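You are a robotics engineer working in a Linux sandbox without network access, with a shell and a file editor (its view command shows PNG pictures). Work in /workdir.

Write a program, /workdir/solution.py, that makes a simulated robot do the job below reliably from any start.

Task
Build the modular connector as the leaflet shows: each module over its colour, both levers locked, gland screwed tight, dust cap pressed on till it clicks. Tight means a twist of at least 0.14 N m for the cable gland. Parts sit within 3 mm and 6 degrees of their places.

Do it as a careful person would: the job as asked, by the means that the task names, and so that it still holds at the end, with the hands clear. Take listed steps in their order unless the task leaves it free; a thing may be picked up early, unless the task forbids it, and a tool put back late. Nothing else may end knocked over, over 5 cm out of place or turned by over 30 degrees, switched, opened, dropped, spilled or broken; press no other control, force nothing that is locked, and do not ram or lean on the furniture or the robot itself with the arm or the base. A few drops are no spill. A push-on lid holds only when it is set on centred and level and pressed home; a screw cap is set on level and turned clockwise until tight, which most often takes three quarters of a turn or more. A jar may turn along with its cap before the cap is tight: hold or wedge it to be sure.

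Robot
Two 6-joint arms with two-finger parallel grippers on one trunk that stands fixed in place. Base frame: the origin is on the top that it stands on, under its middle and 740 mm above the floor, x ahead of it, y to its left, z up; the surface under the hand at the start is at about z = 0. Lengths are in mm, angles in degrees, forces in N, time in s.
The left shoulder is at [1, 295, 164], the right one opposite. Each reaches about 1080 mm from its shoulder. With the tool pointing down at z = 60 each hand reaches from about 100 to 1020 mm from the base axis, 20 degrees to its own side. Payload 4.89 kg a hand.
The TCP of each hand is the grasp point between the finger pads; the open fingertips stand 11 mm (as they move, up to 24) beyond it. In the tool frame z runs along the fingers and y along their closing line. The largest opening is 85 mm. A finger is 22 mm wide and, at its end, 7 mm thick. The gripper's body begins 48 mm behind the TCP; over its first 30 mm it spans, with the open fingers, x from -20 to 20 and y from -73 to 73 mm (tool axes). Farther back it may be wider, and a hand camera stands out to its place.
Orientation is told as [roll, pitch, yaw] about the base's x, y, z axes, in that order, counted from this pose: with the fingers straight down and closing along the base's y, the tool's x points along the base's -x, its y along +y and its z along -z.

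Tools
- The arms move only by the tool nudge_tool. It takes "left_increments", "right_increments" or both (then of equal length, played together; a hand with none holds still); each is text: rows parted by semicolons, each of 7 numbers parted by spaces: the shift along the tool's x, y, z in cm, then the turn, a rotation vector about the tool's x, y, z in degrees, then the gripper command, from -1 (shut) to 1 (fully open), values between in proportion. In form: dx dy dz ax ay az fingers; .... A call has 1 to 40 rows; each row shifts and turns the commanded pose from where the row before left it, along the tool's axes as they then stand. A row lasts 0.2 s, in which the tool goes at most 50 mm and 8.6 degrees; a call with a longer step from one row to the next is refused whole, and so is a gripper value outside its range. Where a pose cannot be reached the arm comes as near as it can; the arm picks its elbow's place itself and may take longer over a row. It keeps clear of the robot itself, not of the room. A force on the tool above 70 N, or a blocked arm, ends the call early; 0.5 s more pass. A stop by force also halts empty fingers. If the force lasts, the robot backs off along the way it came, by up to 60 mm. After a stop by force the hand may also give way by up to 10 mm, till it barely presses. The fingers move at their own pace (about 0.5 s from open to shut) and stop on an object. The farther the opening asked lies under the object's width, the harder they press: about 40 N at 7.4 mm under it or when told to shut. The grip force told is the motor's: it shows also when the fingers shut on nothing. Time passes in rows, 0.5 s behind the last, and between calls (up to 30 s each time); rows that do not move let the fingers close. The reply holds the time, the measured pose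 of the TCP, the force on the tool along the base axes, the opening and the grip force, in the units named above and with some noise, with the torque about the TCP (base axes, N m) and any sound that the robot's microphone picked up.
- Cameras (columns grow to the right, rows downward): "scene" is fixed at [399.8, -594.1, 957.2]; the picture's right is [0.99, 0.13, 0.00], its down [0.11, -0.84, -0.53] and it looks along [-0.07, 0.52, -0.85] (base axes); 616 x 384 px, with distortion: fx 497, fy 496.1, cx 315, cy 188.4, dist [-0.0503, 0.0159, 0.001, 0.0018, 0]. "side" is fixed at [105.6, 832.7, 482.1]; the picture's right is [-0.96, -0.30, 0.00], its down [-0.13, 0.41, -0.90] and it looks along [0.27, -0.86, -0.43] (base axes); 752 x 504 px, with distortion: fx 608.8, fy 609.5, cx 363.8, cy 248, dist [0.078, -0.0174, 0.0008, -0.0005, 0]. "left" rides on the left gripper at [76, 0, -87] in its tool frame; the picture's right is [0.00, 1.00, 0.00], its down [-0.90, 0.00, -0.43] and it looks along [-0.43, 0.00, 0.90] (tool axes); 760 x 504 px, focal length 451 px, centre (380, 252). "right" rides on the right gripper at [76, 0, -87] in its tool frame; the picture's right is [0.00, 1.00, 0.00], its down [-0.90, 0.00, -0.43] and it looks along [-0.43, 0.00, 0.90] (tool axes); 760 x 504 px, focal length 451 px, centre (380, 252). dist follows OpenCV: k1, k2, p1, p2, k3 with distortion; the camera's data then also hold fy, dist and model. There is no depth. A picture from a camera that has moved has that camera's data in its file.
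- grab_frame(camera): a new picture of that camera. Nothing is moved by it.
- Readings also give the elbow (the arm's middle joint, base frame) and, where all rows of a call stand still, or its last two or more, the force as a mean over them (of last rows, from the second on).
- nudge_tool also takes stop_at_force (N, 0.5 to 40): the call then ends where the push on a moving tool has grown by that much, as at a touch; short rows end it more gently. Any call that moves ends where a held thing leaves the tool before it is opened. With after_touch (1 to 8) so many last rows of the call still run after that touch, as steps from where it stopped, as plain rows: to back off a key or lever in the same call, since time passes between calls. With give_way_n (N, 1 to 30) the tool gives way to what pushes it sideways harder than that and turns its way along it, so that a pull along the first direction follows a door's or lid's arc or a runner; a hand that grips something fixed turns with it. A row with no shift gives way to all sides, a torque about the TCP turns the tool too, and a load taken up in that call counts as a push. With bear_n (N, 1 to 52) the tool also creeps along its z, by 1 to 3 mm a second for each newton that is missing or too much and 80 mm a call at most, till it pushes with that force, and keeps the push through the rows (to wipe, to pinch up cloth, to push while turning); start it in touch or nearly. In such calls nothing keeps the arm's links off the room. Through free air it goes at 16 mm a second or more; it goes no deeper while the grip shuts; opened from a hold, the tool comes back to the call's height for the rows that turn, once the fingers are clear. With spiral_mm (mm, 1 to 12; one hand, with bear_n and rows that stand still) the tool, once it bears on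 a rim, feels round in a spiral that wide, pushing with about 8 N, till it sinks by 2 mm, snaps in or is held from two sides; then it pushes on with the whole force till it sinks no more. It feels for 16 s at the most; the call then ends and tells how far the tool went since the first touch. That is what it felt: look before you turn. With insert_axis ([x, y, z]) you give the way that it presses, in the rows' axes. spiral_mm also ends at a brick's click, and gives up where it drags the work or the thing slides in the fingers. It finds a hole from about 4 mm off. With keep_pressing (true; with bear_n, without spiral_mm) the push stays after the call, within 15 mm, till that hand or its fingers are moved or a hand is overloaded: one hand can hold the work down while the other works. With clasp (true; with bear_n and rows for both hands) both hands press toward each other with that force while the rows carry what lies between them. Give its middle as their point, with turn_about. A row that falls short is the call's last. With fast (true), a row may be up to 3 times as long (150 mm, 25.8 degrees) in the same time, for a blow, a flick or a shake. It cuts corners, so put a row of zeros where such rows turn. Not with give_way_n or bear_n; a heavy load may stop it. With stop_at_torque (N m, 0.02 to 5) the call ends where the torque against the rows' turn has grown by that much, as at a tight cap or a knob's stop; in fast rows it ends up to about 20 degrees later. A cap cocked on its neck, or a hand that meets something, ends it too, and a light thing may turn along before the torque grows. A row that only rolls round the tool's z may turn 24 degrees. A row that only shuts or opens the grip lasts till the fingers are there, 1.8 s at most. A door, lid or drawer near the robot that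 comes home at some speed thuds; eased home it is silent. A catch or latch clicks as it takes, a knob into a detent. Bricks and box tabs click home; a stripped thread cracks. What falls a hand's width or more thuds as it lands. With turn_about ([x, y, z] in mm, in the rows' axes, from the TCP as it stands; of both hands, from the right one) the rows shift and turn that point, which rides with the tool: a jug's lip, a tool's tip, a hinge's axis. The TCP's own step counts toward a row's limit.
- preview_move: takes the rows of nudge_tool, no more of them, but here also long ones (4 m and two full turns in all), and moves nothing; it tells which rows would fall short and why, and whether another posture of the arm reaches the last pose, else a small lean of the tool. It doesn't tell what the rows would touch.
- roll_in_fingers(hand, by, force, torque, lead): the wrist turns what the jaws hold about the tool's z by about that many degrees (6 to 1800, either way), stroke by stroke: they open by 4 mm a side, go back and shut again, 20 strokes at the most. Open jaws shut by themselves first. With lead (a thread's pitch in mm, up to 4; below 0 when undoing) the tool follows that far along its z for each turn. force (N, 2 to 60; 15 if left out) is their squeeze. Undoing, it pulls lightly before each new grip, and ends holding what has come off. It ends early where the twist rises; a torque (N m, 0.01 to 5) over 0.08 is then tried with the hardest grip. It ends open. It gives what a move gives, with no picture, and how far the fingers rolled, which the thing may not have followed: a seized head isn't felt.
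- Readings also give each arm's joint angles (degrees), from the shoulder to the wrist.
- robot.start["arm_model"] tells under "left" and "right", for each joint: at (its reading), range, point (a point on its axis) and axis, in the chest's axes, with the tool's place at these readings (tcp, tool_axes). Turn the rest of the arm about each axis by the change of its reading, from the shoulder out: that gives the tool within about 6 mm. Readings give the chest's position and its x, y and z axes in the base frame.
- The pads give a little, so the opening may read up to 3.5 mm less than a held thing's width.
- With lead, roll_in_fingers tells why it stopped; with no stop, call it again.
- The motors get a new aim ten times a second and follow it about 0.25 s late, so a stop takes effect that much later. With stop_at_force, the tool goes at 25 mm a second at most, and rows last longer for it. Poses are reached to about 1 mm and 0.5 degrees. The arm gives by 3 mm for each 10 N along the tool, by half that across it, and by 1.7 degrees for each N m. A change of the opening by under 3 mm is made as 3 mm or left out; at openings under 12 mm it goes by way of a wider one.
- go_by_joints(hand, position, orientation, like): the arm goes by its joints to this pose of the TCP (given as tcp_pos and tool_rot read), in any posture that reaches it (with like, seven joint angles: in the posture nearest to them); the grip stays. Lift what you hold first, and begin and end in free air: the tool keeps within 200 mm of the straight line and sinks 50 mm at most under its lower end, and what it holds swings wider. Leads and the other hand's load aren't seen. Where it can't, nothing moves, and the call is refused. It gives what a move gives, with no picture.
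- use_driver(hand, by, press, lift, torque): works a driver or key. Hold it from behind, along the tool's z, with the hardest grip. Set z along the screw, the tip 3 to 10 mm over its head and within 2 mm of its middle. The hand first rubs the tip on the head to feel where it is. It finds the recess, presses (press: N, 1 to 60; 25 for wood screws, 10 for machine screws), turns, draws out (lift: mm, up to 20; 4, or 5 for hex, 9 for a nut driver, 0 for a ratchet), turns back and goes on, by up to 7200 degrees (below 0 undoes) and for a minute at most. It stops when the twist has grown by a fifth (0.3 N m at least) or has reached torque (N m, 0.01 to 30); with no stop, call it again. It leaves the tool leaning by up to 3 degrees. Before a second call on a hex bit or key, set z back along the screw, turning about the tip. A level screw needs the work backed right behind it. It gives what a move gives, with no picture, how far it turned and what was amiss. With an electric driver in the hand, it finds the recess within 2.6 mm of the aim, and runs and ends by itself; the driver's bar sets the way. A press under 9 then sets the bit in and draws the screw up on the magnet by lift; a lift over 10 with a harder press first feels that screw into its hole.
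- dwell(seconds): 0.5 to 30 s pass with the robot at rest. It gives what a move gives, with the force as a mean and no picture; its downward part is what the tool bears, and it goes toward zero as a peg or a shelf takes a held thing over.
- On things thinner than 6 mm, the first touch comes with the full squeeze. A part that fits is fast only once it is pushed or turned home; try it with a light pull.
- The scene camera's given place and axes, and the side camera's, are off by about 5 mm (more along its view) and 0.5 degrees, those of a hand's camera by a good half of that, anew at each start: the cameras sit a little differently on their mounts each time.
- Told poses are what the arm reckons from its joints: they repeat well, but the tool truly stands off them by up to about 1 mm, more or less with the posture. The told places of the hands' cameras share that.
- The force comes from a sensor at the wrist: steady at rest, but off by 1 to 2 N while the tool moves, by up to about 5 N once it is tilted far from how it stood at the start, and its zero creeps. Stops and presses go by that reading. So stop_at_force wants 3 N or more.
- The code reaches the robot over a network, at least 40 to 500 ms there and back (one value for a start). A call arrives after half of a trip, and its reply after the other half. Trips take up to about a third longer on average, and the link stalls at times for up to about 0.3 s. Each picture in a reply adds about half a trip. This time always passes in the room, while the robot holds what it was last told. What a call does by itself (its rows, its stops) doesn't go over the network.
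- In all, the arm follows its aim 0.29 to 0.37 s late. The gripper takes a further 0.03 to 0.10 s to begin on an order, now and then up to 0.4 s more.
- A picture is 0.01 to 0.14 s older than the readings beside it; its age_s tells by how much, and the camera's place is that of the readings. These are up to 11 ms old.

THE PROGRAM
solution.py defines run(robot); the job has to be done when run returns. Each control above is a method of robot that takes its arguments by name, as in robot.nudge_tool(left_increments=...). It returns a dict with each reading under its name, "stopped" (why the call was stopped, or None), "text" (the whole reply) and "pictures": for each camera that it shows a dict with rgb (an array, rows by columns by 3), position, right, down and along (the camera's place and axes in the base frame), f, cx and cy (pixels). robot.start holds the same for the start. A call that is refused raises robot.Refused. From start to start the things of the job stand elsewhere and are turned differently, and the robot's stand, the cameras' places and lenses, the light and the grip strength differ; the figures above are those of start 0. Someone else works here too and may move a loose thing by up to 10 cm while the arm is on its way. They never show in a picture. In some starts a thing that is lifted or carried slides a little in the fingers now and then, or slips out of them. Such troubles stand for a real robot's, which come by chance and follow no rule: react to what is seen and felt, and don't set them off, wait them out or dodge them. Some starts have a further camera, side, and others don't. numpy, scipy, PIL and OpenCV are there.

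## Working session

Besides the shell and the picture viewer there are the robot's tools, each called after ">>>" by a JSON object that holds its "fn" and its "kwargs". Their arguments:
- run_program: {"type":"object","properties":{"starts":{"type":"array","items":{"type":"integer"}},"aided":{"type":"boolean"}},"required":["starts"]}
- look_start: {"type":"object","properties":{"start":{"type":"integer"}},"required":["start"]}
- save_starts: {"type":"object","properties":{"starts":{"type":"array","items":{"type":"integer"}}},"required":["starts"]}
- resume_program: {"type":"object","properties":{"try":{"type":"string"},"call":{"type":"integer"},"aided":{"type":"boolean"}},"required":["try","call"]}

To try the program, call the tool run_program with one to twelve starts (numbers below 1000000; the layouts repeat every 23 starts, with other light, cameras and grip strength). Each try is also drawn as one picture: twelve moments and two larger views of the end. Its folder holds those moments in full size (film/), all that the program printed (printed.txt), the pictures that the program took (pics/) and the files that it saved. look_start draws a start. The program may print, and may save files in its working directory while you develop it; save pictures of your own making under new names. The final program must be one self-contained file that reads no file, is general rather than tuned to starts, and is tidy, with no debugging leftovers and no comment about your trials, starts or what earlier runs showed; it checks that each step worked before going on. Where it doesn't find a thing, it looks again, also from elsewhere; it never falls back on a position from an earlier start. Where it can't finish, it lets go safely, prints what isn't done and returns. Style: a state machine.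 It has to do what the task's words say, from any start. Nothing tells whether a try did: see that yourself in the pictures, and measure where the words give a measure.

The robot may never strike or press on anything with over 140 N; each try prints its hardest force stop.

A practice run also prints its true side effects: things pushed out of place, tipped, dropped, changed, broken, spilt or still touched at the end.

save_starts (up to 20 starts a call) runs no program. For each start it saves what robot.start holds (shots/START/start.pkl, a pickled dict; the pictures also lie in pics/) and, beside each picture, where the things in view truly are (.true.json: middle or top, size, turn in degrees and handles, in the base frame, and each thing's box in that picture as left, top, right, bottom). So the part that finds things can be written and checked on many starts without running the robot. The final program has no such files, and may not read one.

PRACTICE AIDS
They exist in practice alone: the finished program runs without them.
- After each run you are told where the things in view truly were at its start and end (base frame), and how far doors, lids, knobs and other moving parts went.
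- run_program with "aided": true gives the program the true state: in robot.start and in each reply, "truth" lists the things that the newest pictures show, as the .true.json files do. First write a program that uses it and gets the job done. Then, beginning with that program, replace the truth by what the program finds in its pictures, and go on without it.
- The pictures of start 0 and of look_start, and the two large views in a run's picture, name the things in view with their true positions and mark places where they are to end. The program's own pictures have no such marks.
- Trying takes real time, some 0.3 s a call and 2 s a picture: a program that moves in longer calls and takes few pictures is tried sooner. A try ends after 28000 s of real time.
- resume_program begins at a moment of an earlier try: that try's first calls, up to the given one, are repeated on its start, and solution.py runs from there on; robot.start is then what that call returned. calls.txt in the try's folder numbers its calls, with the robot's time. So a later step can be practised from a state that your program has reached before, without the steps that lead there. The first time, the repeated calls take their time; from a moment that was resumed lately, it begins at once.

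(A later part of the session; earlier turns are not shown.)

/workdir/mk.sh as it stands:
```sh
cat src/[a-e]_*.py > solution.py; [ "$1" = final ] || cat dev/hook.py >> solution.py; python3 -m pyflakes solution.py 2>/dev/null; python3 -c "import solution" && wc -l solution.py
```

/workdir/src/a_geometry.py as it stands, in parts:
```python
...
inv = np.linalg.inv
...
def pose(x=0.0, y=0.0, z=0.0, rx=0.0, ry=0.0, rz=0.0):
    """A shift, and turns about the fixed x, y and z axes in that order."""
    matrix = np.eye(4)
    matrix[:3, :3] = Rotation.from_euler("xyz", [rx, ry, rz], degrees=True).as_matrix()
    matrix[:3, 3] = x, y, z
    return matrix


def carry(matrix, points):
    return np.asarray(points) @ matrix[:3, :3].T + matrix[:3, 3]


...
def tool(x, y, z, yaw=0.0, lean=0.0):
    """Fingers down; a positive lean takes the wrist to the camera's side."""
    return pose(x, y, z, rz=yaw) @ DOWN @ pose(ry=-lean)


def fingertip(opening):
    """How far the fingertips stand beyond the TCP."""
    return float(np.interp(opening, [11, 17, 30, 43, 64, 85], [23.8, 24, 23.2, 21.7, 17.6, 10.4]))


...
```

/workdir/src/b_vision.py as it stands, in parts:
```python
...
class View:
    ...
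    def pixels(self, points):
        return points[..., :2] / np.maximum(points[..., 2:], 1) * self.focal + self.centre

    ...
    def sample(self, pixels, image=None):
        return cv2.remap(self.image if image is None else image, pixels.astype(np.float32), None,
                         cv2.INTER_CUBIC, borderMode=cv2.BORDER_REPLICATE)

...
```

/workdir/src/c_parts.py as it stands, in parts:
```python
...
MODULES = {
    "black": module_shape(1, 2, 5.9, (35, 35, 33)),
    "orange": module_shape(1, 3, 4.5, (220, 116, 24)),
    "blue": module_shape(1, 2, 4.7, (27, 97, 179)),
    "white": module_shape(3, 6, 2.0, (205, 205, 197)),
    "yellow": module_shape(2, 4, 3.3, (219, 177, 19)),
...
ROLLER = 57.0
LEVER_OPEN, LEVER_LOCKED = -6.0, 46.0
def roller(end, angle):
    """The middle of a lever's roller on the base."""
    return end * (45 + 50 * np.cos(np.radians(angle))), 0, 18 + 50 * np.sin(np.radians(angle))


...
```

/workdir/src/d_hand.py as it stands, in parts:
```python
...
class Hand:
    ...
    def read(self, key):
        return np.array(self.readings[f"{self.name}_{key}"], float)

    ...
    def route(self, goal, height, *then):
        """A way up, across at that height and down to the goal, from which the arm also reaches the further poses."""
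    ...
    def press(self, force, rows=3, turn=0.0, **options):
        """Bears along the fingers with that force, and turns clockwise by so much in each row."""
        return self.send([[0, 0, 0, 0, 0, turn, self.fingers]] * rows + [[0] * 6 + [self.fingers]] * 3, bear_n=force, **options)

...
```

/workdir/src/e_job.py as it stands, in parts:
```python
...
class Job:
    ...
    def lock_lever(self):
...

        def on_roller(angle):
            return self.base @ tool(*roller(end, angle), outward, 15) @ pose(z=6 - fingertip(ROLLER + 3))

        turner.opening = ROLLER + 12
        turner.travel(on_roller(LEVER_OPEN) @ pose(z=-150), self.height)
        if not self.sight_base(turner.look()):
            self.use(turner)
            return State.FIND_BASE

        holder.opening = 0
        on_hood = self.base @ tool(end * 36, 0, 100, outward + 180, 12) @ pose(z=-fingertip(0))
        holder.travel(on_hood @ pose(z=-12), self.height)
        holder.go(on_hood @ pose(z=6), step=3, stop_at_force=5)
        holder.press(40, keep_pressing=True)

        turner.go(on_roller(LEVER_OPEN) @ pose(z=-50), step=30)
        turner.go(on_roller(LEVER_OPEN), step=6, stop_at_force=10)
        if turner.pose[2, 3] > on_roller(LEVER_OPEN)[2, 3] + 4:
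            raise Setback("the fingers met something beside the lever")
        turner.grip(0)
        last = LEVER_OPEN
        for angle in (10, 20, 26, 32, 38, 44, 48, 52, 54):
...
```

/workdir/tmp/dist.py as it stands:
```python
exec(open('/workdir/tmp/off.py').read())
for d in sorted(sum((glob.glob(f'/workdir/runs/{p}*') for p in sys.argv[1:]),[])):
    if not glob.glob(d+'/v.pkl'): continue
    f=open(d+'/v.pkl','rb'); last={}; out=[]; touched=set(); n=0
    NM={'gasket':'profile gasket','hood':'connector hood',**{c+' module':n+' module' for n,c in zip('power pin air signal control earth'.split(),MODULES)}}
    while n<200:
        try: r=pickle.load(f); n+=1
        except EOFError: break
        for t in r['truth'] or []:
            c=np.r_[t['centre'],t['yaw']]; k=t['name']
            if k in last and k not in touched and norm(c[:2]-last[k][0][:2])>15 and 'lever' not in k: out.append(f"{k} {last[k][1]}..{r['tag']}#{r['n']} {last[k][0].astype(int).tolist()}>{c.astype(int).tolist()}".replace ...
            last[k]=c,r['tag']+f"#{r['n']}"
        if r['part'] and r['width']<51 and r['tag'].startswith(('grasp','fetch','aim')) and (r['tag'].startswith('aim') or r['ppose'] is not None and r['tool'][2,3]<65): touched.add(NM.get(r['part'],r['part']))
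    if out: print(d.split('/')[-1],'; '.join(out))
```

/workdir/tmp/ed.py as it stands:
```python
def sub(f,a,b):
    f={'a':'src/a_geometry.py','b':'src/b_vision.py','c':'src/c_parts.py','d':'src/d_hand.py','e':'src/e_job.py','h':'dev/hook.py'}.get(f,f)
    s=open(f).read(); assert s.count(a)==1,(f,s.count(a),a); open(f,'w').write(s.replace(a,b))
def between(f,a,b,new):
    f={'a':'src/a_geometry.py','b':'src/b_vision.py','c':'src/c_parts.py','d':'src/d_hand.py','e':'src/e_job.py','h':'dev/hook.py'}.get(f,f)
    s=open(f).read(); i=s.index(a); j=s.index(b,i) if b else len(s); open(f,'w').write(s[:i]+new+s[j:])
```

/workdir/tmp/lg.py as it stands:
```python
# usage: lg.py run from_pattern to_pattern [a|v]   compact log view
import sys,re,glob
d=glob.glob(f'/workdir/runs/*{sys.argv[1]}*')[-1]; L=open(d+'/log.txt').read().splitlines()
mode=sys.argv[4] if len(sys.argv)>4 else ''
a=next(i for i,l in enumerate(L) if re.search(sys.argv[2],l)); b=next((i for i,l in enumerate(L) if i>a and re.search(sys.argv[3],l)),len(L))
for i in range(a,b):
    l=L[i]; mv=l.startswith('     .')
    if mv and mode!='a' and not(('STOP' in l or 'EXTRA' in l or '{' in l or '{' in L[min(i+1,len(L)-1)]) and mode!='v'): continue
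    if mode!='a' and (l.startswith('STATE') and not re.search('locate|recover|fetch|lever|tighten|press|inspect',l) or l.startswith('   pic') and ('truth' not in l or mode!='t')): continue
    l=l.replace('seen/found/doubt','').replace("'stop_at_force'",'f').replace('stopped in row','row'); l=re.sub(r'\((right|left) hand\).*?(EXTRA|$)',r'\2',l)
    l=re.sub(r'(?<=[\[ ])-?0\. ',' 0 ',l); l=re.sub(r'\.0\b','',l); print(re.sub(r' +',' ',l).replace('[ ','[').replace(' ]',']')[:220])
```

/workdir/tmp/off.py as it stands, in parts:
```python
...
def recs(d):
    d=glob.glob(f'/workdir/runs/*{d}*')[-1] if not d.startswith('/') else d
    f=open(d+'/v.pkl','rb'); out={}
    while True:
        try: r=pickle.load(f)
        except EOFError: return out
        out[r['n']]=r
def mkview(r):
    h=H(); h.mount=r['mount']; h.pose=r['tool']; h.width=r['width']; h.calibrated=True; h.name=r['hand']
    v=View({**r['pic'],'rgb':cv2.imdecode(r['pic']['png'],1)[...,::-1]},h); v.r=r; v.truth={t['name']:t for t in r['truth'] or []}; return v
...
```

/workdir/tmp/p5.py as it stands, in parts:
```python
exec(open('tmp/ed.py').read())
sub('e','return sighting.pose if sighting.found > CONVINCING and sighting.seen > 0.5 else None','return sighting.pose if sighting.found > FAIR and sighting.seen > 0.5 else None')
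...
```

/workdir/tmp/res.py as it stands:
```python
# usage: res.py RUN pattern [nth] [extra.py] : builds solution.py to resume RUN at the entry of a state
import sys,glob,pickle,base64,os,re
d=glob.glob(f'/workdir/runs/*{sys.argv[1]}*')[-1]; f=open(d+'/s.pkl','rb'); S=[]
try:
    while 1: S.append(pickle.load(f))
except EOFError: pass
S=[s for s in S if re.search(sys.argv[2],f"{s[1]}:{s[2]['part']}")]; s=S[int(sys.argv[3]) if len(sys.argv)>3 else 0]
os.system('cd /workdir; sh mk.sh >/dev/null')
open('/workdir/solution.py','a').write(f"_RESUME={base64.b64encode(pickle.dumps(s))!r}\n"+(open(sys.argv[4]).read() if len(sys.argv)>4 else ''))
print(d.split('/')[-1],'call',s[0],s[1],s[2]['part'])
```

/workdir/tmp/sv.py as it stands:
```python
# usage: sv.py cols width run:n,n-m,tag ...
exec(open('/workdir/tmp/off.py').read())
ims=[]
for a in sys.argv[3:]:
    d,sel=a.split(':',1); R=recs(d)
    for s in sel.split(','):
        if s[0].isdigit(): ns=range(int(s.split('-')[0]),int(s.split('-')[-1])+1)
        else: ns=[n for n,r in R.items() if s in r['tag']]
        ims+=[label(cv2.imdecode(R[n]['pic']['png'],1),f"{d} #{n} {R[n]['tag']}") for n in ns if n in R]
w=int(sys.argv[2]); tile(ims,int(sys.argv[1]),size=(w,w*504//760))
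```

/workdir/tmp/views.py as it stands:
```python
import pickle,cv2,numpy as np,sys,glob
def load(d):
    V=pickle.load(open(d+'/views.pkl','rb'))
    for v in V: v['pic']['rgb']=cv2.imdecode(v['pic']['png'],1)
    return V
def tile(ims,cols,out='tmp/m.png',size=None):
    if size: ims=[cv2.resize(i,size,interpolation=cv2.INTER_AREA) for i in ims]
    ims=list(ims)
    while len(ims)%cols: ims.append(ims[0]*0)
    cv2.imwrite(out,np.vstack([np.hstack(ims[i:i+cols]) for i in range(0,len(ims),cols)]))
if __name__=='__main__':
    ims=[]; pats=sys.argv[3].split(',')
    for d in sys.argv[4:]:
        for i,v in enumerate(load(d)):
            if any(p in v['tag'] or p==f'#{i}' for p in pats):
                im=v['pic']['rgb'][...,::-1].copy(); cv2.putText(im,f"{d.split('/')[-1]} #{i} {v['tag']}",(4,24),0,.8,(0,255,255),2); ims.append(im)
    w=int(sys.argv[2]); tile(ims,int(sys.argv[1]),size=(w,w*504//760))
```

```bash
cd /workdir && sed -i "s/t\['yaw'\]\]; k/t.get('yaw',0)]; k/" tmp/dist.py && python3 tmp/dist.py 02[6-9] 03[0-7] | cut -c1-420
```

```text
026_start29 module frame grasp:module frame#14..grasp:module frame#15 [247,265,13,-88]>[181,283,13,-85]; parts carton study_base:#5..locate:module frame#16 [695,450,75,-87]>[695,-420,75,-92]; parts carton locate:module frame#16..locate:module frame#20 [695,-420,75,-92]>[695,450,75,-87]; power module fetch:black module#44..grasp:black module#45 [317,-167,18,-115]>[441,0,18,-81]; parts carton locate:module frame#20..gr
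026_start46 signal module fetch:white module#57..grasp:white module#58 [177,-339,18,-58]>[200,-240,18,-64]
030_start48 pin module fetch:orange module#41..grasp:orange module#42 [335,-198,18,-106]>[359,-220,18,-68]; parts carton grasp:blue module#49..grasp:hood#77 [695,-420,75,-92]>[695,450,75,-87]
030_start49 pin module fetch:orange module#41..grasp:orange module#42 [312,-154,18,-102]>[360,-200,18,-81]; parts carton grasp:yellow module#58..grasp:hood#73 [695,-420,75,-92]>[695,450,75,-87]
030_start51 parts carton study_base:#5..grasp:blue module#45 [695,450,75,-87]>[695,-420,75,-92]; parts carton grasp:blue module#47..grasp:hood#72 [695,-420,75,-92]>[695,450,75,-87]
030_start52 parts carton study_base:#1..study_base:#5 [695,-420,75,-92]>[695,450,75,-87]; power module fetch:black module#37..grasp:black module#38 [317,-167,18,-115]>[440,1,18,-80]; parts carton study_base:#5..grasp:blue module#49 [695,450,75,-87]>[695,-420,75,-92]; parts carton grasp:yellow module#61..grasp:hood#77 [695,-420,75,-92]>[695,450,75,-87]
030_start54 parts carton grasp:blue module#47..grasp:hood#75 [695,-420,75,-92]>[695,450,75,-87]
032_start55 parts carton study_base:#1..study_base:#5 [695,-420,75,-92]>[695,450,75,-87]
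032_start57 parts carton study_base:#1..grasp:hood#72 [695,-420,75,-92]>[695,450,75,-87]; connector hood grasp:hood#72..grasp:hood#73 [437,280,29,-100]>[479,248,29,-97]
032_start60 parts carton grasp:blue module#46..grasp:cable gland#79 [695,-420,75,-92]>[695,450,75,-87]
034_start62 parts carton locate:cable gland#4..locate:cable gland#8 [695,450,75,-87]>[695,-420,75,-92]; parts carton locate:cable gland#8..locate:cable gland#12 [695,-420,75,-92]>[695,450,75,-87]; parts carton locate:cable gland#12..locate:cable gland#16 [695,450,75,-87]>[695,-420,75,-92]; parts carton locate:cable gland#16..locate:cable gland#18 [695,-420,75,-92]>[695,450,75,-87]; parts carton locate:cable gland#18.
036_start47 power module locate:black module#21..locate:orange module#22 [408,-172,18,-62]>[336,-208,8,0]; pin module locate:orange module#23..locate:blue module#24 [164,-135,18,-107]>[89,-14,8,67]; air module locate:blue module#25..locate:white module#26 [370,-346,18,-98]>[451,-371,18,-92]; signal module locate:white module#27..locate:yellow module#28 [237,-258,18,-100]>[363,-245,8,9]; earth module locate:green modu
036_start50 base housing study_base:#12..study_base:#13 [248,-97,17,-115]>[193,-104,17,-114]; base housing study_base:#13..study_base:#14 [193,-104,17,-114]>[161,-108,17,-114]
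036_start53 power module locate:black module#21..locate:orange module#22 [418,-179,18,-130]>[195,-170,18,-112]; pin module locate:black module#21..locate:orange module#22 [290,-218,18,-116]>[281,-236,8,-111]; air module locate:blue module#24..locate:white module#25 [236,-337,18,-122]>[164,-176,8,-122]; signal module locate:white module#26..locate:yellow module#27 [185,-208,18,-58]>[201,-195,19,-96]; control module lo
036_start57 power module locate:black module#21..locate:orange module#22 [491,-104,18,-104]>[459,-93,8,-105]; pin module locate:orange module#23..locate:blue module#24 [339,-207,18,-105]>[378,-190,8,106]; air module locate:blue module#25..locate:white module#26 [432,-223,18,-73]>[387,-254,18,-66]; control module locate:blue module#25..locate:white module#26 [386,-270,18,-124]>[351,-328,8,-44]; signal module locate:wh
036_start60 power module locate:black module#21..locate:orange module#22 [391,-217,18,-109]>[421,-225,8,-115]; air module locate:black module#21..locate:orange module#22 [470,-216,18,-54]>[484,-223,18,-15]; pin module locate:orange module#23..locate:blue module#24 [278,-181,18,-70]>[424,-165,8,-17]; signal module locate:white module#26..locate:yellow module#27 [226,-297,18,-117]>[323,-359,8,17]; control module locate
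037_start62 cable gland fetch:cable gland#82..fetch:cable gland#83 [176,362,23,-77]>[200,240,23,-78]
037_start65 cable gland fetch:cable gland#83..grasp:cable gland#84 [216,378,23,-73]>[220,240,23,-72]
037_start67 earth module fetch:green module#60..grasp:green module#61 [363,-181,18,-118]>[360,-220,18,-77]
037_start69 signal module fetch:white module#52..grasp:white module#53 [177,-339,18,-58]>[199,-240,18,-63]; connector hood grasp:hood#74..grasp:hood#75 [421,249,29,-68]>[396,300,29,-68]; connector hood grasp:hood#75..grasp:hood#76 [396,300,29,-68]>[388,316,29,-68]; cable gland fetch:cable gland#87..fetch:cable gland#88 [258,354,23,-65]>[245,545,15,84]
037_start70 cable gland fetch:cable gland#80..grasp:cable gland#81 [227,380,23,-121]>[220,240,23,-120]; dust cap grasp:dust cap#88..grasp:dust cap#89 [428,-47,7,-63]>[429,-104,7,-64]
```

```bash
cd /workdir && python3 tmp/lg.py 037_start68 'locate:gasket' 'give_up' t | head -40; python3 tmp/sv.py 3 500 037_start68:gasket; python3 tmp/lg.py 037_start63 'locate:gasket' 'locate:hood' t | head -50
```

```text
STATE locate:gasket call 304 t 457.2
STATE fetch:gasket call 308 t 467.9
 pic 64 call 336 truth [383, 132, 11] 2 tilt 0 in tool [67.5 2.3 120.6]
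 sight_part #64 d [-1.06 -0.19 0 0 0 -0.05] at [381.72 130.5 8. 1.77] [0.65 1. 0.2]
 pic 65 call 338 truth [383, 132, 11] 2 tilt 0 in tool [20.9 0.5 52.]
 sight_part #65 d [0.7 0.44 0 0 0 0] at [382.4 130.97 8. 1.77] [1. 0.99 0.06]
 . 340 529.8 r [370.8,130.5,57.9] [0.1,-35.3,2] [-0.8,1.7,2.1] T -0.1 w 62 0 
 . 341 532.1 r [370.6,130.4,26.3] [0.1,-35.3,2] [-0.8,1.4,2.3] T -0.06 w 62 0 {f: 8} 
 . 346 541.1 r [440,92.6,35.5] [-0.2,-34.5,-86.7] [1.5,0.7,6.7] T -0.12 w 37.6 1.1 
 . 347 542.5 r [439.7,91.6,34.4] [0,-34.3,-87.1] [1.2,-1.1,2.2] T -0.04 w 37.6 1.4 {f: 5} STOP row 3 
STATE locate:gasket call 349 t 545.8
STATE fetch:gasket call 349 t 545.8
SETBACK fetch:gasket Setback('no hand can get at it')
STATE recover:gasket call 377 t 609.4
STATE locate:gasket call 380 t 613.8
STATE fetch:gasket call 384 t 622.3
SETBACK fetch:gasket Setback('no hand can get at it')
STATE recover:gasket call 412 t 682.8
STATE locate:gasket call 415 t 687
STATE fetch:gasket call 419 t 695.5
SETBACK fetch:gasket Setback('no hand can get at it')
STATE recover:gasket call 447 t 755.7
STATE locate:gasket call 450 t 759.8
STATE fetch:gasket call 454 t 768.6
SETBACK fetch:gasket Setback('no hand can get at it')
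STATE recover:gasket call 482 t 828.9
STATE locate:gasket call 485 t 833.2
STATE fetch:gasket call 489 t 842
SETBACK fetch:gasket Setback('no hand can get at it')
STATE recover:gasket call 517 t 902.3
STATE locate:gasket call 520 t 906.4
STATE fetch:gasket call 524 t 915.2
SETBACK fetch:gasket Setback('no hand can get at it')
STATE recover:gasket call 552 t 975.3
STATE locate:gasket call 555 t 979.5
STATE fetch:gasket call 559 t 988
SETBACK fetch:gasket Setback('no hand can get at it')
STATE recover:gasket call 587 t 1048.6
STATE locate:gasket call 305 t 459.6
 pic 64 call 313 truth [208, 146, 11] 32 tilt 0 in tool [0.8 0.5 137.7]
 sight_part #64 d [0 0.02 0 0 0 -0.08] at [208.29 146.02 8. -148.2] [1. 1. 0.08]
 pic 65 call 315 truth [208, 146, 11] 32 tilt 0 in tool [-0.5 0.6 51.8]
 sight_part #65 d [-0.05 0.2 0 0 0 0] at [208.44 145.87 8. -148.2] [1. 1. 0.06]
 . 317 481.3 r [209,145.5,54.9] [0.4,-0.1,31.9] [0,0.2,0.3] T 0.01 w 62.4 0.1 
 . 318 483.6 r [209,146,23.5] [0.4,-0.1,31.9] [-0.7,0.4,0.1] T 0.02 w 62.4 0.1 {f: 8} 
 pic 66 call 320 truth [209, 145, 11] 32 tilt 0 in tool [0.6 -0.8 12.8]
 sight_held #66 d [-0.11 0.07 0.01 -0.22 -0.05 0.18] at [208.69 145.69 8.01 -147.92] [0.9 0.99 0.15]
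 pic 67 call 324 truth [207, 148, 11] 32 tilt 0 in tool [-158. 226.6 142.6]
SETBACK aim:gasket Setback('it slipped out of the fingers')
STATE recover:gasket call 324 t 492.2
STATE locate:gasket call 327 t 497.4
 pic 68 call 331 truth [207, 148, 11] 32 tilt 0 in tool [111.1 399.5 314.9]
 pic 69 call 335 truth [207, 148, 11] 32 tilt 0 in tool [-9.4 397.5 271.2]
 pic 70 call 339 truth [207, 148, 11] 32 tilt 0 in tool [-11.7 147.3 273.6]
 pic 71 call 343 truth [207, 148, 11] 32 tilt 0 in tool [111.3 146.7 317.]
 pic 72 call 347 truth [207, 148, 11] 32 tilt 0 in tool [110.1 -102.3 315.1]
 pic 73 call 351 truth [207, 148, 11] 32 tilt 0 in tool [-9.8 -101.4 272.3]
 find [(0.82, [207, 148, -148]), (0.37, [213, 152, -148])]
 pic 74 call 355 truth [207, 148, 11] 32 tilt 0 in tool [0.1 1.2 139.4]
 sight_part #74 d [-0.28 0.07 0 0 0 -0.04] at [207.33 147.94 8. -148.1] [1. 1. 0.08]
 pic 75 call 357 truth [207, 148, 11] 32 tilt 0 in tool [0 0.1 51.8]
 sight_part #75 d [0.22 0.03 0 0 0 -0.01] at [207.17 147.8 8. -148.11] [1. 0.95 0.06]
 . 358 530.7 r [207.1,147.7,55.4] [0.2,-0.5,32] [0,0.5,0] T 0.02 w 61.4 0 
 . 359 533.1 r [207.3,148,23.5] [0.2,-0.5,32] [-0.2,0.2,0] T 0.02 w 61.4 0.1 {f: 8} 
 pic 76 call 361 truth [207, 148, 11] 32 tilt 0 in tool [0.4 0.1 12.8]
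 sight_held #76 d [-0.11 0.08 0.13 -0.25 0.02 0.08] at [207.22 147.91 8.13 -147.92] [0.92 0.96 0.15]
 pic 77 call 365 truth [322, -104, 141] 59 tilt 0 in tool [0 -0.5 12.2]
 sight_held #77 d [0.04 0.01 0.02 0.06 0.01 0] at [321.53 -104. 137.55 -120.42] [0.92 0.99 0.15]
 sight_held #77 d [0.04 0.01 2.97 0.06 0.04 0] at [321.54 -103.98 137.5 -120.43] [0.92 0.99 0.15]
 sight_held #77 d [0.05 0 5.92 0.06 0.06 0] at [321.55 -103.96 137.45 -120.43] [0.92 0.99 0.15]
 <genexpr> #77 d [0.55 0 0 0 0 0.25] at [247.43 -61.32 0 -120.11] [0.57 0.81 0.06]
 <genexpr> #77 d [0.53 0.01 0 0 0 0.25] at [247.44 -61.31 0 -120.11] [0.58 0.81 0.06]
 pic 78 call 368 truth [247, -61, 92] 60 tilt 0 in tool [0.2 0.4 12.3]
 sight_held #78 d [0.04 0 0.07 0.03 -0.01 0.01] at [247.38 -61.37 88.73 -119.91] [0.91 1. 0.16]
 sight_held #78 d [0.04 0 3.03 0.03 0 0.01] at [247.39 -61.36 88.68 -119.91] [0.92 1. 0.15]
 sight_held #78 d [0.04 0 5.96 0.03 0.03 0.01] at [247.4 -61.33 88.62 -119.91] [0.91 1. 0.15]
 . 369 552.3 r [247.5,-60.8,56] [0.2,-0.6,60] [-0.2,0.2,0] T 0.01 w 49.6 30.6 {f: 4} 
 pic 79 call 373 truth [247, -61, 37] 60 tilt 0 in tool [15.9 0.3 103.2]
 <genexpr> #79 d [-0.19 0.17 0 0 0 -0.28] at [247.68 -61.24 0 -120.39] [0.53 0.77 0.06]
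 <genexpr> #79 d [-0.19 0.17 0 0 0 -0.28] at [247.68 -61.24 0 -120.39] [0.53 0.77 0.06]
 sight_seated #79 d [0.08 -0.28 -2.15 -0.03 0.04 0.48] at [247.4 -61.17 31.85 -119.91] [0.47 1. 0.21]
```

View /workdir/tmp/m.png

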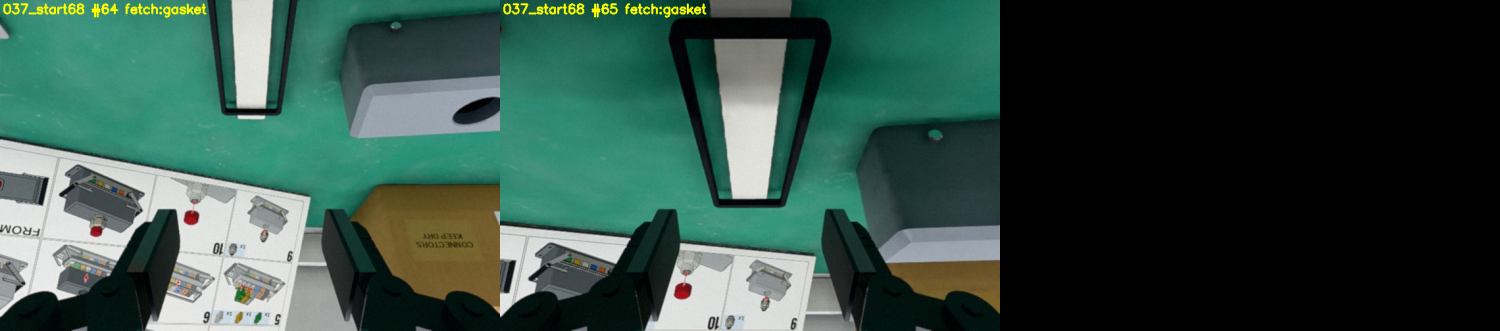

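```bash
cd /workdir && cat > tmp/e.py <<'EOF'
exec(open('tmp/ed.py').read())
sub('e',"""        def on_roller(angle):
            return self.base @ tool(*roller(end, angle), outward, 15) @ pose(z=6 - fingertip(ROLLER + 3))

        turner.opening = ROLLER + 12
""","""        def on_roller(angle):
            return self.base @ tool(*roller(end, angle), outward, lean) @ pose(z=6 - fingertip(ROLLER + 3))

        for lean in (15, 12, 9, 6, 3):
            if turner.route(on_roller(LEVER_OPEN) @ pose(ry=-2), self.height, on_roller(LEVER_LOCKED)):
                break
        turner.opening = ROLLER + 12
""")
sub('e',"outward + 180, 12) @ pose(z=-fingertip(0))","outward + 180, 27 - lean) @ pose(z=-fingertip(0))")
sub('e',"holder.press(40, keep_pressing=True)","holder.press(40, keep_pressing=True, insert_axis=list(-on_hood[2, :3]))")
EOF
python3 tmp/e.py; python3 tmp/res.py 037_start50 lock_lever 1; python3 - <<'EOF'
from PIL import Image
im=Image.open('/workdir/start0/pics/000_side.png'); print(im.size)
EOF
```

```text
037_start50 call 394 lock_lever hood
(752, 504)
```

View /workdir/start0/pics/000_side.png

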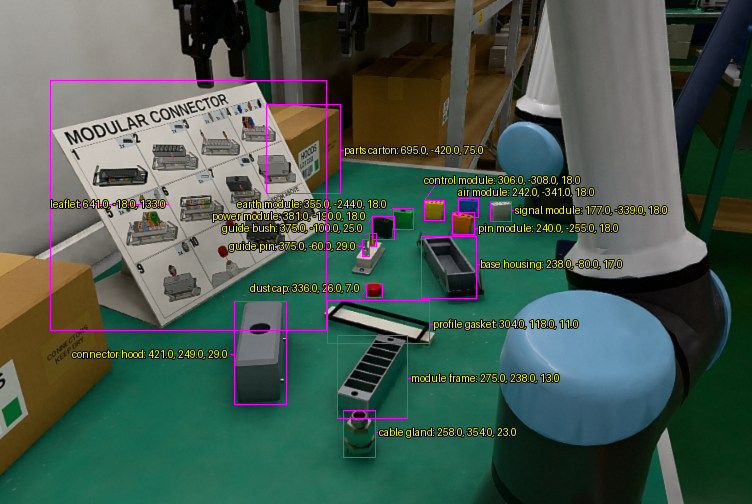

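>>> {"fn": "resume_program", "kwargs": {"try": "037_start50", "call": 394, "aided": true}}

```text
start 50: the program ran to its end; ended at 1127 s after 377 calls; force stops 0; side effects: none; picture: runs/039_start50/film.png
truly, at the start (base frame, mm): base housing middle [248.0, -97.0, 17.0], turned -115.0 degrees; module frame middle [170.0, 220.0, 13.0], turned -91.0 degrees; guide pin middle [375.0, -60.0, 29.0], turned -90.0 degrees; guide bush middle [375.0, -100.0, 25.0], turned -90.0 degrees; power module middle [433.0, -137.0, 18.0], turned -60.0 degrees; pin module middle [377.0, -158.0, 18.0], turned -90.0 degrees; air module middle [380.0, -219.0, 18.0], turned -77.0 degrees; signal module middle [316.0, -302.0, 18.0], turned -105.0 degrees; control module middle [437.0, -183.0, 18.0], turned -86.0 degrees; earth module middle [235.0, -295.0, 18.0], turned -116.0 degrees; profile gasket middle [233.0, 44.0, 11.0], turned 7.0 degrees; connector hood middle [399.0, 284.0, 29.0], turned -64.0 degrees; cable gland middle [299.0, 396.0, 23.0], turned -56.0 degrees; dust cap middle [350.0, 42.0, 7.0], turned -107.0 degrees; leaflet middle [650.0, -29.0, 133.0], turned -106.0 degrees; parts carton middle [695.0, -420.0, 75.0], turned -92.0 degrees
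truly, at the end (base frame, mm): base housing middle [251.0, -98.0, 17.0], turned -115.0 degrees; module frame middle [252.0, -98.0, 37.0], turned -116.0 degrees; guide pin middle [277.0, -44.0, 55.0], turned -116.0 degrees; guide bush middle [226.0, -151.0, 51.0], turned -116.0 degrees; power module middle [270.0, -58.0, 47.0], turned -116.0 degrees; pin module middle [263.0, -75.0, 47.0], turned -116.0 degrees; air module middle [255.0, -90.0, 47.0], turned -116.0 degrees; signal module middle [248.0, -106.0, 47.0], turned -116.0 degrees; control module middle [240.0, -122.0, 47.0], turned -116.0 degrees; earth module middle [233.0, -137.0, 47.0], turned -115.0 degrees; profile gasket middle [252.0, -98.0, 37.0], turned 64.0 degrees; connector hood middle [251.0, -98.0, 69.0], turned -116.0 degrees; cable gland middle [251.0, -98.0, 112.0], turned 97.0 degrees; dust cap middle [350.0, 42.0, 7.0], turned -107.0 degrees; right locking lever middle [220.0, -163.0, 48.0], turned to 52.0 degrees (shut 0.0, open 52.0); left locking lever middle [282.0, -33.0, 48.0], turned to 52.0 degrees (shut 0.0, open 52.0)
truly, parts that move: right locking lever turns from 0 (shut) to 52 (open) degrees: -0 at the start, -0 to 52 on the way, 52 at the end; left locking lever turns from 0 (shut) to 52 (open) degrees: -0 at the start, -0 to 52 on the way, 52 at the end
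Stopped because no hand can get at it. Not done: cable gland, dust cap.
```

```bash
cd /workdir && python3 tmp/lg.py 039_start50 'lock_lever' 'locate:cable' a | cut -c1-170 | head -40; python3 tmp/lg.py 039_start50 'locate:cable' 'give_up' v | cut -c1-170 | head -40
```

```text
STATE lock_lever:hood call 394 t 0
 . 396 518.2 r [350.6,-230.2,260.4] [0.2,-0.1,20.1] [-0.6,0.7,-1.3] T 0 w 85.2 0 
 . 398 522.4 l [351.7,229.9,259.7] [-0.3,0.1,-20.2] [-0.4,0,-0.6] T 0 w 69.2 0 
 . 409 526.8 r [206.1,-190.2,174.2] [-0.2,-3,65.2] [-0.2,0,-0.5] T 0.01 w 69.2 0 
 pic 1 call 410 truth [249, -97, 69] -115 tilt 0 in tool [-97. 0.5 110.4]
 <genexpr> #1 d [0.82 0.38 0 0 0 -0.28] at [249.33 -97.55 0 -115.13] [0.89 0.93 0.13]
 <genexpr> #1 d [0.97 0.4 0 0 0 -0.28] at [249.28 -97.69 0 -115.13] [0.89 0.65 0.14]
 . 412 532 l [239.4,-116.7,131.5] [-0.1,-23.6,-115] [0,0.2,-1.7] T 0.02 w 0 23.9 
 . 413 533.9 l [238.4,-120.1,124.2] [0.2,-24.1,-115] [-0.4,0.1,-0.9] T 0.05 w 0 24 {f: 5} STOP row 6 
 . 414 535.9 l [239.3,-120.2,123.6] [0.5,-24.9,-115.3] [-9.3,4.7,41.2] T 0.21 w 0 20.1 {'bear_n': 40, 'keep_pressing': True, 'insert_axis': [np.float64(0.4067366402795219
 . 415 537.5 r [207.2,-186.2,75.2] [-0.2,-2.9,65.2] [-0.5,0.3,-0.5] T 0.01 w 69.2 0 
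 . 416 540.3 r [208.5,-183.8,24.8] [0.2,-3.2,64.6] [-0.8,0.8,-0.5] T 0 w 69.2 0 {f: 10} 
 . 417 542.3 r [208.5,-183.9,25] [0.1,-3.2,64.6] [-0.2,0,0.1] T -0.02 w 56.8 28.7 
 . 418 544 r [208.5,-184.6,35.3] [0.1,-2.8,64.7] [3.3,-1.5,-12.9] T 0.01 w 56.8 30 {f: 30} 
 . 419 545.6 r [209.2,-183.5,44] [0,-2.7,64.7] [-1.1,-5.4,-9.7] T 0.06 w 56.8 29.7 {f: 30} 
 . 420 547.2 r [209.9,-182.4,48.3] [0,-2.4,64.7] [-3.3,-8,-9.4] T 0.02 w 56.8 29.9 {f: 30} 
 . 421 548.8 r [210.9,-180.3,53.5] [-0.1,-2.4,64.7] [-2.5,-9.1,-8.2] T 0.03 w 56.8 30.7 {f: 30} 
 . 422 550.4 r [211.9,-177.8,57.9] [-0.1,-2.4,64.7] [-2.6,-9.7,-7.9] T 0.02 w 56.8 29.7 {f: 30} 
 . 423 551.9 r [214.2,-173.4,64.5] [-0.1,-2.6,64.8] [-3.7,-6.5,-0.6] T 0.07 w 56.8 29.9 {f: 30} 
 . 424 553.5 r [215.1,-171.7,66.4] [-0.1,-2.6,64.8] [-3.3,-6.6,-3.2] T 0.06 w 56.8 29.8 {f: 30} 
 . 425 555.1 r [215.3,-171.2,66.7] [-0.1,-2.3,64.8] [-4.3,-13.7,-7.9] T 0.09 w 56.8 29.4 {f: 30} 
 . 426 556.7 r [215.5,-171.1,66.7] [-0.1,-2.3,64.7] [-7.1,-17.4,-6.3] T 0.03 w 56.8 29.6 {f: 30} 
 . 427 557.7 r [215.6,-171.1,66.7] [-0.1,-2.8,64.7] [-2.1,-4.7,1.7] T 0.03 w 56.8 29.9 
 . 428 559.1 r [215.1,-170.7,65.8] [0.2,-3.3,64.7] [-0.6,1.1,-0.8] T 0 w 69.2 0 
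 . 429 560.7 l [249.3,-97.5,160.8] [0.2,-24.4,-115.2] [0,-0.3,-2.7] T 0 w 0 22.7 
 . 431 565 l [350.1,229.9,260.7] [0.1,0.1,-19.9] [-0.5,-0.7,-0.1] T -0.01 w 85.2 0 
 . 432 566.8 r [212.7,-176.4,175.4] [0.2,-3.3,64.7] [0,0.3,-0.3] T -0.02 w 69.2 0 
 pic 2 call 433 truth [252, -97, 69] -115 tilt 0 in tool [-82.3 -2. 111.3]
 <genexpr> #2 d [-1.41 2. 0 0 0 -0.15] at [251.73 -97.13 0 -115.29] [1. 0.68 0.11]
 <genexpr> #2 d [-1.35 2. 0 0 0 -0.16] at [251.71 -97.18 0 -115.29] [1. 0.47 0.12]
STATE next:hood call 433 t 566.8
STATE locate:cable gland call 433 t 566.8
 sight_part #3 d [-0.07 -0.39 0 0 0 0] at [298.69 396.16 0 0] [1. 1. 0.13]
 sight_part #4 d [-0.04 -0.2 0 0 0 0] at [298.65 395.96 0 0] [1. 1. 0.09]
 sight_held #5 d [0.09 -0.29 0.06 0 0 0] at [298.96 395.67 0.06 0] [1. 1. 0.41]
 sight_held #6 d [0 0 0.79 0 0 0] at [265.74 -69.71 153.75 154.7] [1. 0.64 0]
 <genexpr> #6 d [0.46 -0.25 0 0 0 0.35] at [251.31 -97.43 0 -114.94] [0.73 0.75 0.16]
 <genexpr> #6 d [0.65 -0.25 0 0 0 0.34] at [251.23 -97.6 0 -114.94] [0.73 0.99 0.15]
STATE tighten:cable gland call 455 t 598.3
 <genexpr> #7 d [0.64 0.07 0 0 0 -1.01] at [251.03 -98.21 0 -115.95] [0.89 0.82 0.08]
 <genexpr> #7 d [0.57 0.06 0 0 0 -1.] at [251.05 -98.14 0 -115.94] [0.9 0.6 0.09]
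 sight_seated #7 d [0.08 0.01 2.13 -0.03 0.2 0] at [251. -98.28 91.13 -115.95] [1. 0.58 0.48]
SETBACK verify:cable gland Setback('it is not in its place')
STATE recover:cable gland call 490 t 689.6
STATE locate:cable gland call 493 t 693.5
 find [(0.48, [546, -70, 0]), (0.41, [532, -194, 0])]
 find [(0.39, [534, -194, 0]), (0.37, [516, -191, 0])]
 find [(0.68, [237, -109, -0]), (0.46, [540, -113, 0])]
STATE fetch:cable gland call 563 t 744.2
SETBACK fetch:cable gland Setback('no hand can get at it')
STATE recover:cable gland call 591 t 801.1
STATE locate:cable gland call 594 t 804.7
STATE fetch:cable gland call 598 t 812.5
SETBACK fetch:cable gland Setback('no hand can get at it')
STATE recover:cable gland call 626 t 865.6
STATE locate:cable gland call 629 t 869
STATE fetch:cable gland call 633 t 876.6
SETBACK fetch:cable gland Setback('no hand can get at it')
STATE recover:cable gland call 661 t 929.5
STATE locate:cable gland call 664 t 932.9
STATE fetch:cable gland call 668 t 940.4
SETBACK fetch:cable gland Setback('no hand can get at it')
STATE recover:cable gland call 696 t 993.6
STATE locate:cable gland call 699 t 997.2
STATE fetch:cable gland call 703 t 1004.7
SETBACK fetch:cable gland Setback('no hand can get at it')
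STATE recover:cable gland call 731 t 1057.6
STATE locate:cable gland call 734 t 1061
STATE fetch:cable gland call 738 t 1068.5
SETBACK fetch:cable gland Setback('no hand can get at it')
STATE recover:cable gland call 766 t 1121.4
```

```bash
cd /workdir && cat tmp/t2.py dev/x3.py; grep -h LIES runs/036*/log.txt | cut -c1-330 | head -12; grep -h LIES runs/036*/log.txt | wc -l
```

```text
exec(open('/workdir/tmp/off.py').read())
NM={'gasket':'profile gasket','hood':'connector hood',**{c+' module':n+' module' for n,c in zip('power pin air signal control earth'.split(),MODULES)}}
ims=[]
for d in sorted(glob.glob('/workdir/runs/036*')):
    for n,r in recs(d).items():
        if r['tag'].startswith('close') and any(k in r['tag'] for k in sys.argv[1].split(',')):
            v=mkview(r); nm=r['tag'][6:]; t=v.truth.get(NM.get(nm,nm))
            if not t or t['tilt']<5: continue
            c=v.pixels(carry(inv(v.camera),t['centre'])); im=cv2.getRectSubPix(v.image[...,::-1].clip(0,255).astype(np.uint8),(190,160),tuple(map(float,c)))
            cv2.putText(im,f"{d[-2:]} {n} t{t['tilt']}",(2,12),0,.4,(0,255,255),1); ims.append(im)
tile(ims[:54],9,size=(190,160))

def run(robot):
    _D['job']=J=Job(_R(robot)); rng=np.random.default_rng(int(abs(robot.start['left_tcp_pos'][0]*10+robot.start['right_tcp_pos'][1]*7)))
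    J.start(); J.study_base(); J.find_parts(); by={p.name:p for p in J.parts}
    order=[p for p in J.parts if p.arm=='left']+[by[n] for n in('guide pin','guide bush','gasket','module frame','hood')]
    for P in order:
        try:
            J.part=P; st=J.locate()
            if st is not State.GRASP or not J.take(P.width,P.opening): continue
            H=J.hand; H.holding=False; z=rng.uniform(40,110); H.lift(z)
            t=rng.uniform(5,45); a=rng.uniform(0,6.28)
            if P.long: t*=.3
            dx=(35,0) if P.shape in(PIN,BUSH) and rng.random()<.6 else (0,0)
            H.go(pose(*dx)@H.pose@pose(rx=t*np.cos(a)*.7,ry=t*np.sin(a)*.7)); H.opening=H.width+(20 if P.shape is GASKET else 8)
            H.go(pose(*rng.normal(0,8,2),25)@H.pose,H.pose,step=12); P.pose=None; H.opening=85; H.go(tool(*H.pose[:2,3],170,yaw_of(H.pose)))
        except Setback as e: _log('fail',e)
    J.use(J.right); _D['state']='survey'; J.right.opening=85; J.survey(); J.part=None
    for P in order:
        t=_D['truth'].get(_NM.get(P.name,P.name)); _log('LIES',P.name,t['centre'],t['yaw'],t['tilt']); _D['state']='close:'+P.name; k=0
        for yaw in (90,0,-90,180,45,135):
            pl=tool(*t['centre'][:2],110,yaw,-10)@pose(x=-20)
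            if k<3 and J.right.route(pl,130): J.right.travel(pl,130); J.right.look(); k+=1
LIES black module [335.0, -202.0, 8.0] 4.0 88
LIES orange module [89.0, -14.0, 8.0] 67.0 88
LIES blue module [451.0, -371.0, 18.0] -92.0 180
LIES white module [363.0, -245.0, 8.0] 9.0 88
LIES yellow module [401.0, -255.0, 18.0] -55.0 0
LIES green module [136.0, -194.0, 8.0] 129.0 88
LIES cable gland [227.0, 380.0, 23.0] -121.0 0
LIES dust cap [433.0, -44.0, 7.0] 26.0 180
LIES guide pin [428.0, 200.0, 5.0] 106.0 90
LIES guide bush [436.0, -97.0, 6.0] 60.0 90
LIES gasket [333.0, 151.0, 3.0] -4.0 180
LIES module frame [223.0, 268.0, 13.0] -100.0 0
47
```

```bash
cd /workdir && grep LIES runs/036*/log.txt | sed 's/runs.036_start//; s/.log.txt:LIES//' | awk '$NF>4' | tr -d '[],' | cut -c1-60 | column -c 200; cat > tmp/t3.py <<'EOF'
exec(open('/workdir/tmp/off.py').read())
NM={'gasket':'profile gasket','hood':'connector hood',**{c+' module':n+' module' for n,c in zip('power pin air signal control earth'.split(),MODULES)}}
ims=[]; K=4.0; S=36
for d in sorted(glob.glob('/workdir/runs/036*')):
    seen={}
    for n,r in recs(d).items():
        if r['tag'].startswith('close') and any(k in r['tag'] for k in sys.argv[1].split(',')):
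            v=mkview(r); nm=r['tag'][6:]; t=v.truth.get(NM.get(nm,nm))
            if not t or t['tilt']<5 or seen.get(nm,0)>=int(sys.argv[2]): continue
            seen[nm]=seen.get(nm,0)+1
            z=t['centre'][2]*(2 if 'module' in nm or t['tilt']>150 else 1)
            g=np.arange(-S,S,1/K); G=np.stack(np.meshgrid(g,-g,[0]),-1)[:,:,0]
            G=carry(pose(*t['centre'][:2],z,rz=t['yaw']),G)
            im=v.sample(v.pixels(carry(inv(v.camera),G)))[...,::-1].clip(0,255).astype(np.uint8).copy()
            for k in range(-30,31,10):
                p=int((S+k)*K); cv2.line(im,(p,0),(p,8),(0,255,255)); cv2.line(im,(0,p),(8,p),(0,255,255))
            cv2.putText(im,f"{d[-2:]} {n} t{t['tilt']} z{z}",(12,26),0,.5,(0,255,255),1); ims.append(im)
print(len(ims)); tile(ims[:24],6,size=(288,288))
EOF
python3 tmp/t3.py guide,gland,cap 2
```

```text
19bash: column: command not found
```

View /workdir/tmp/m.png

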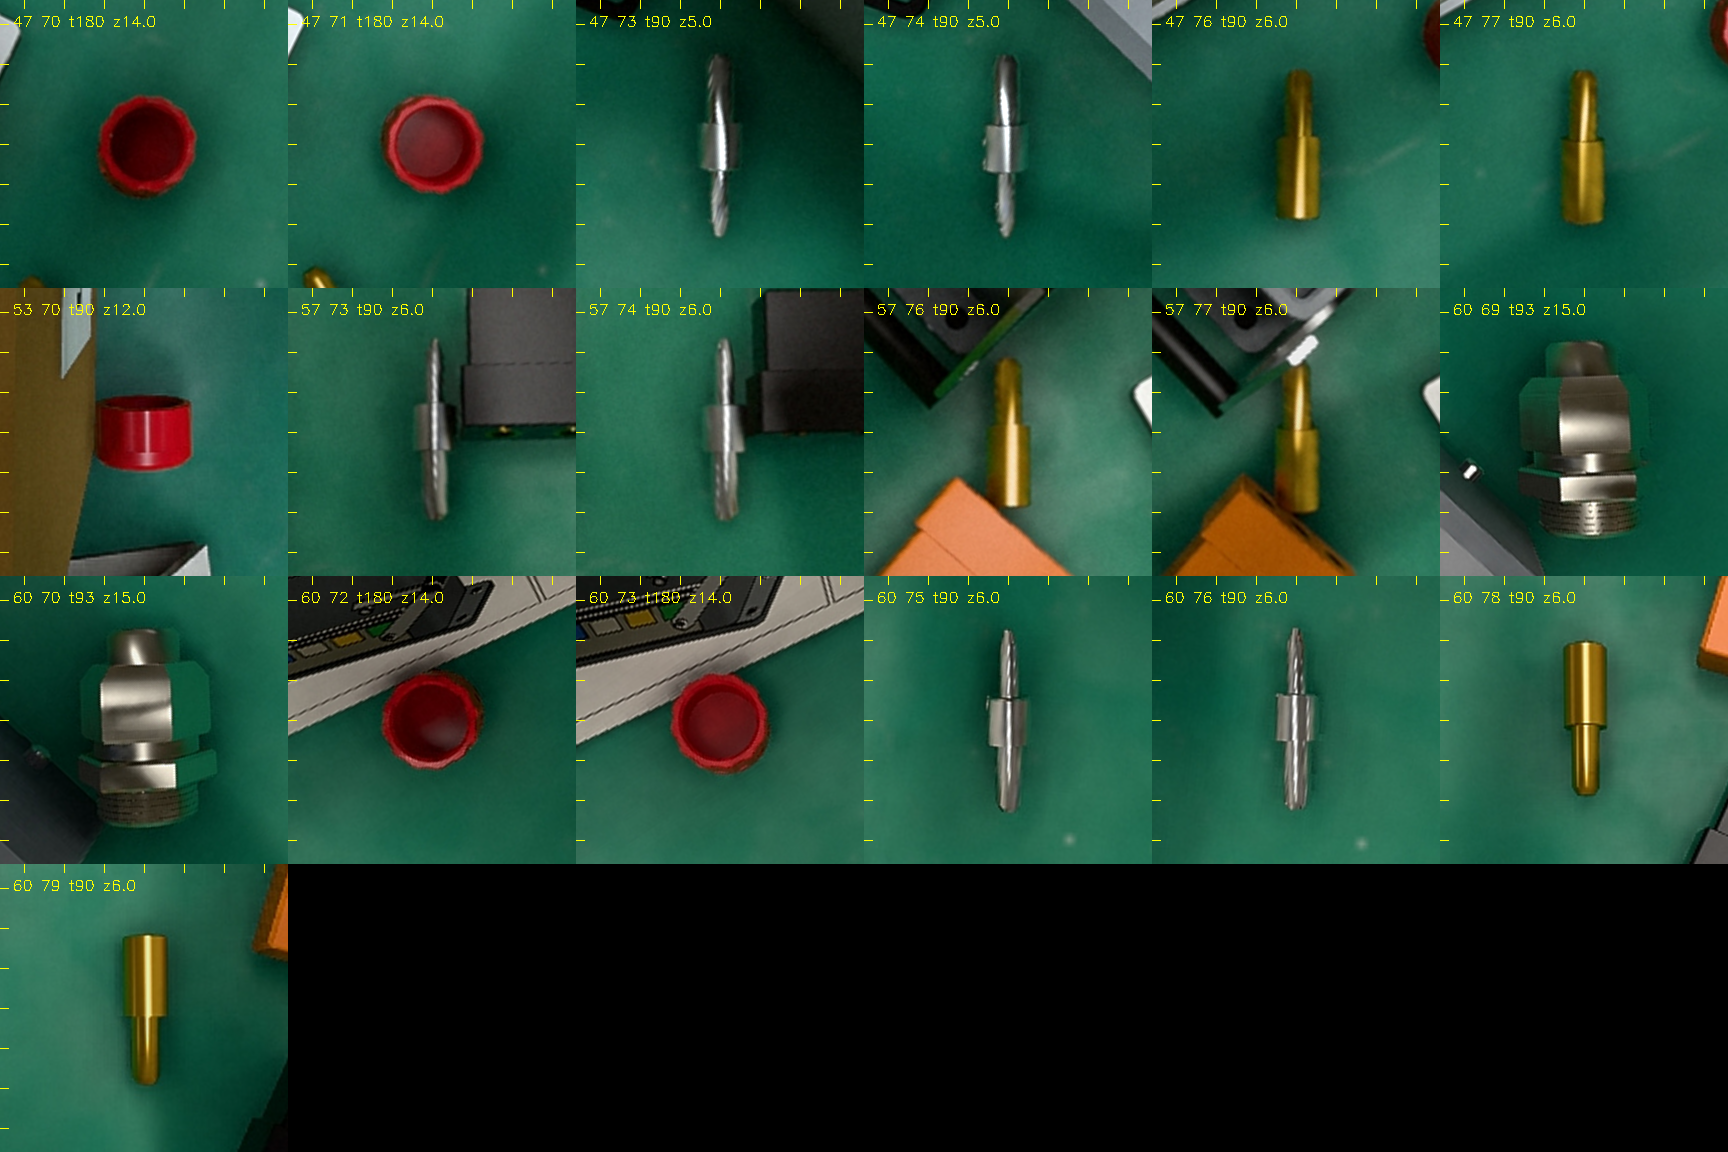

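```bash
cd /workdir && sed -i "s/z=t\['centre'\]\[2\]\*/z=t['centre'][2]*/; s/tile(ims\[:24\],6,size=(288,288))/tile(ims[:24],8,size=(200,200))/; s/K=4.0; S=36/K=4.0; S=30/" tmp/t3.py && python3 tmp/t3.py " module" 1; grep -h -A12 "STATE grasp:cable" runs/037_start6[5-7]/log.txt runs/032_start5*/log.txt | grep -o "w [23][0-9.]* [0-9.]*" | tr '\n' ';'
```

```text
22
w 28.0 43.4;w 28.0 44.0;w 28.0 40.9;w 28.0 41.1;w 31.8 31.1;w 28.0 41.0;w 28.1 28.8;w 28.1 29.0;w 32.5 20.5;w 31.7 41.8;
```

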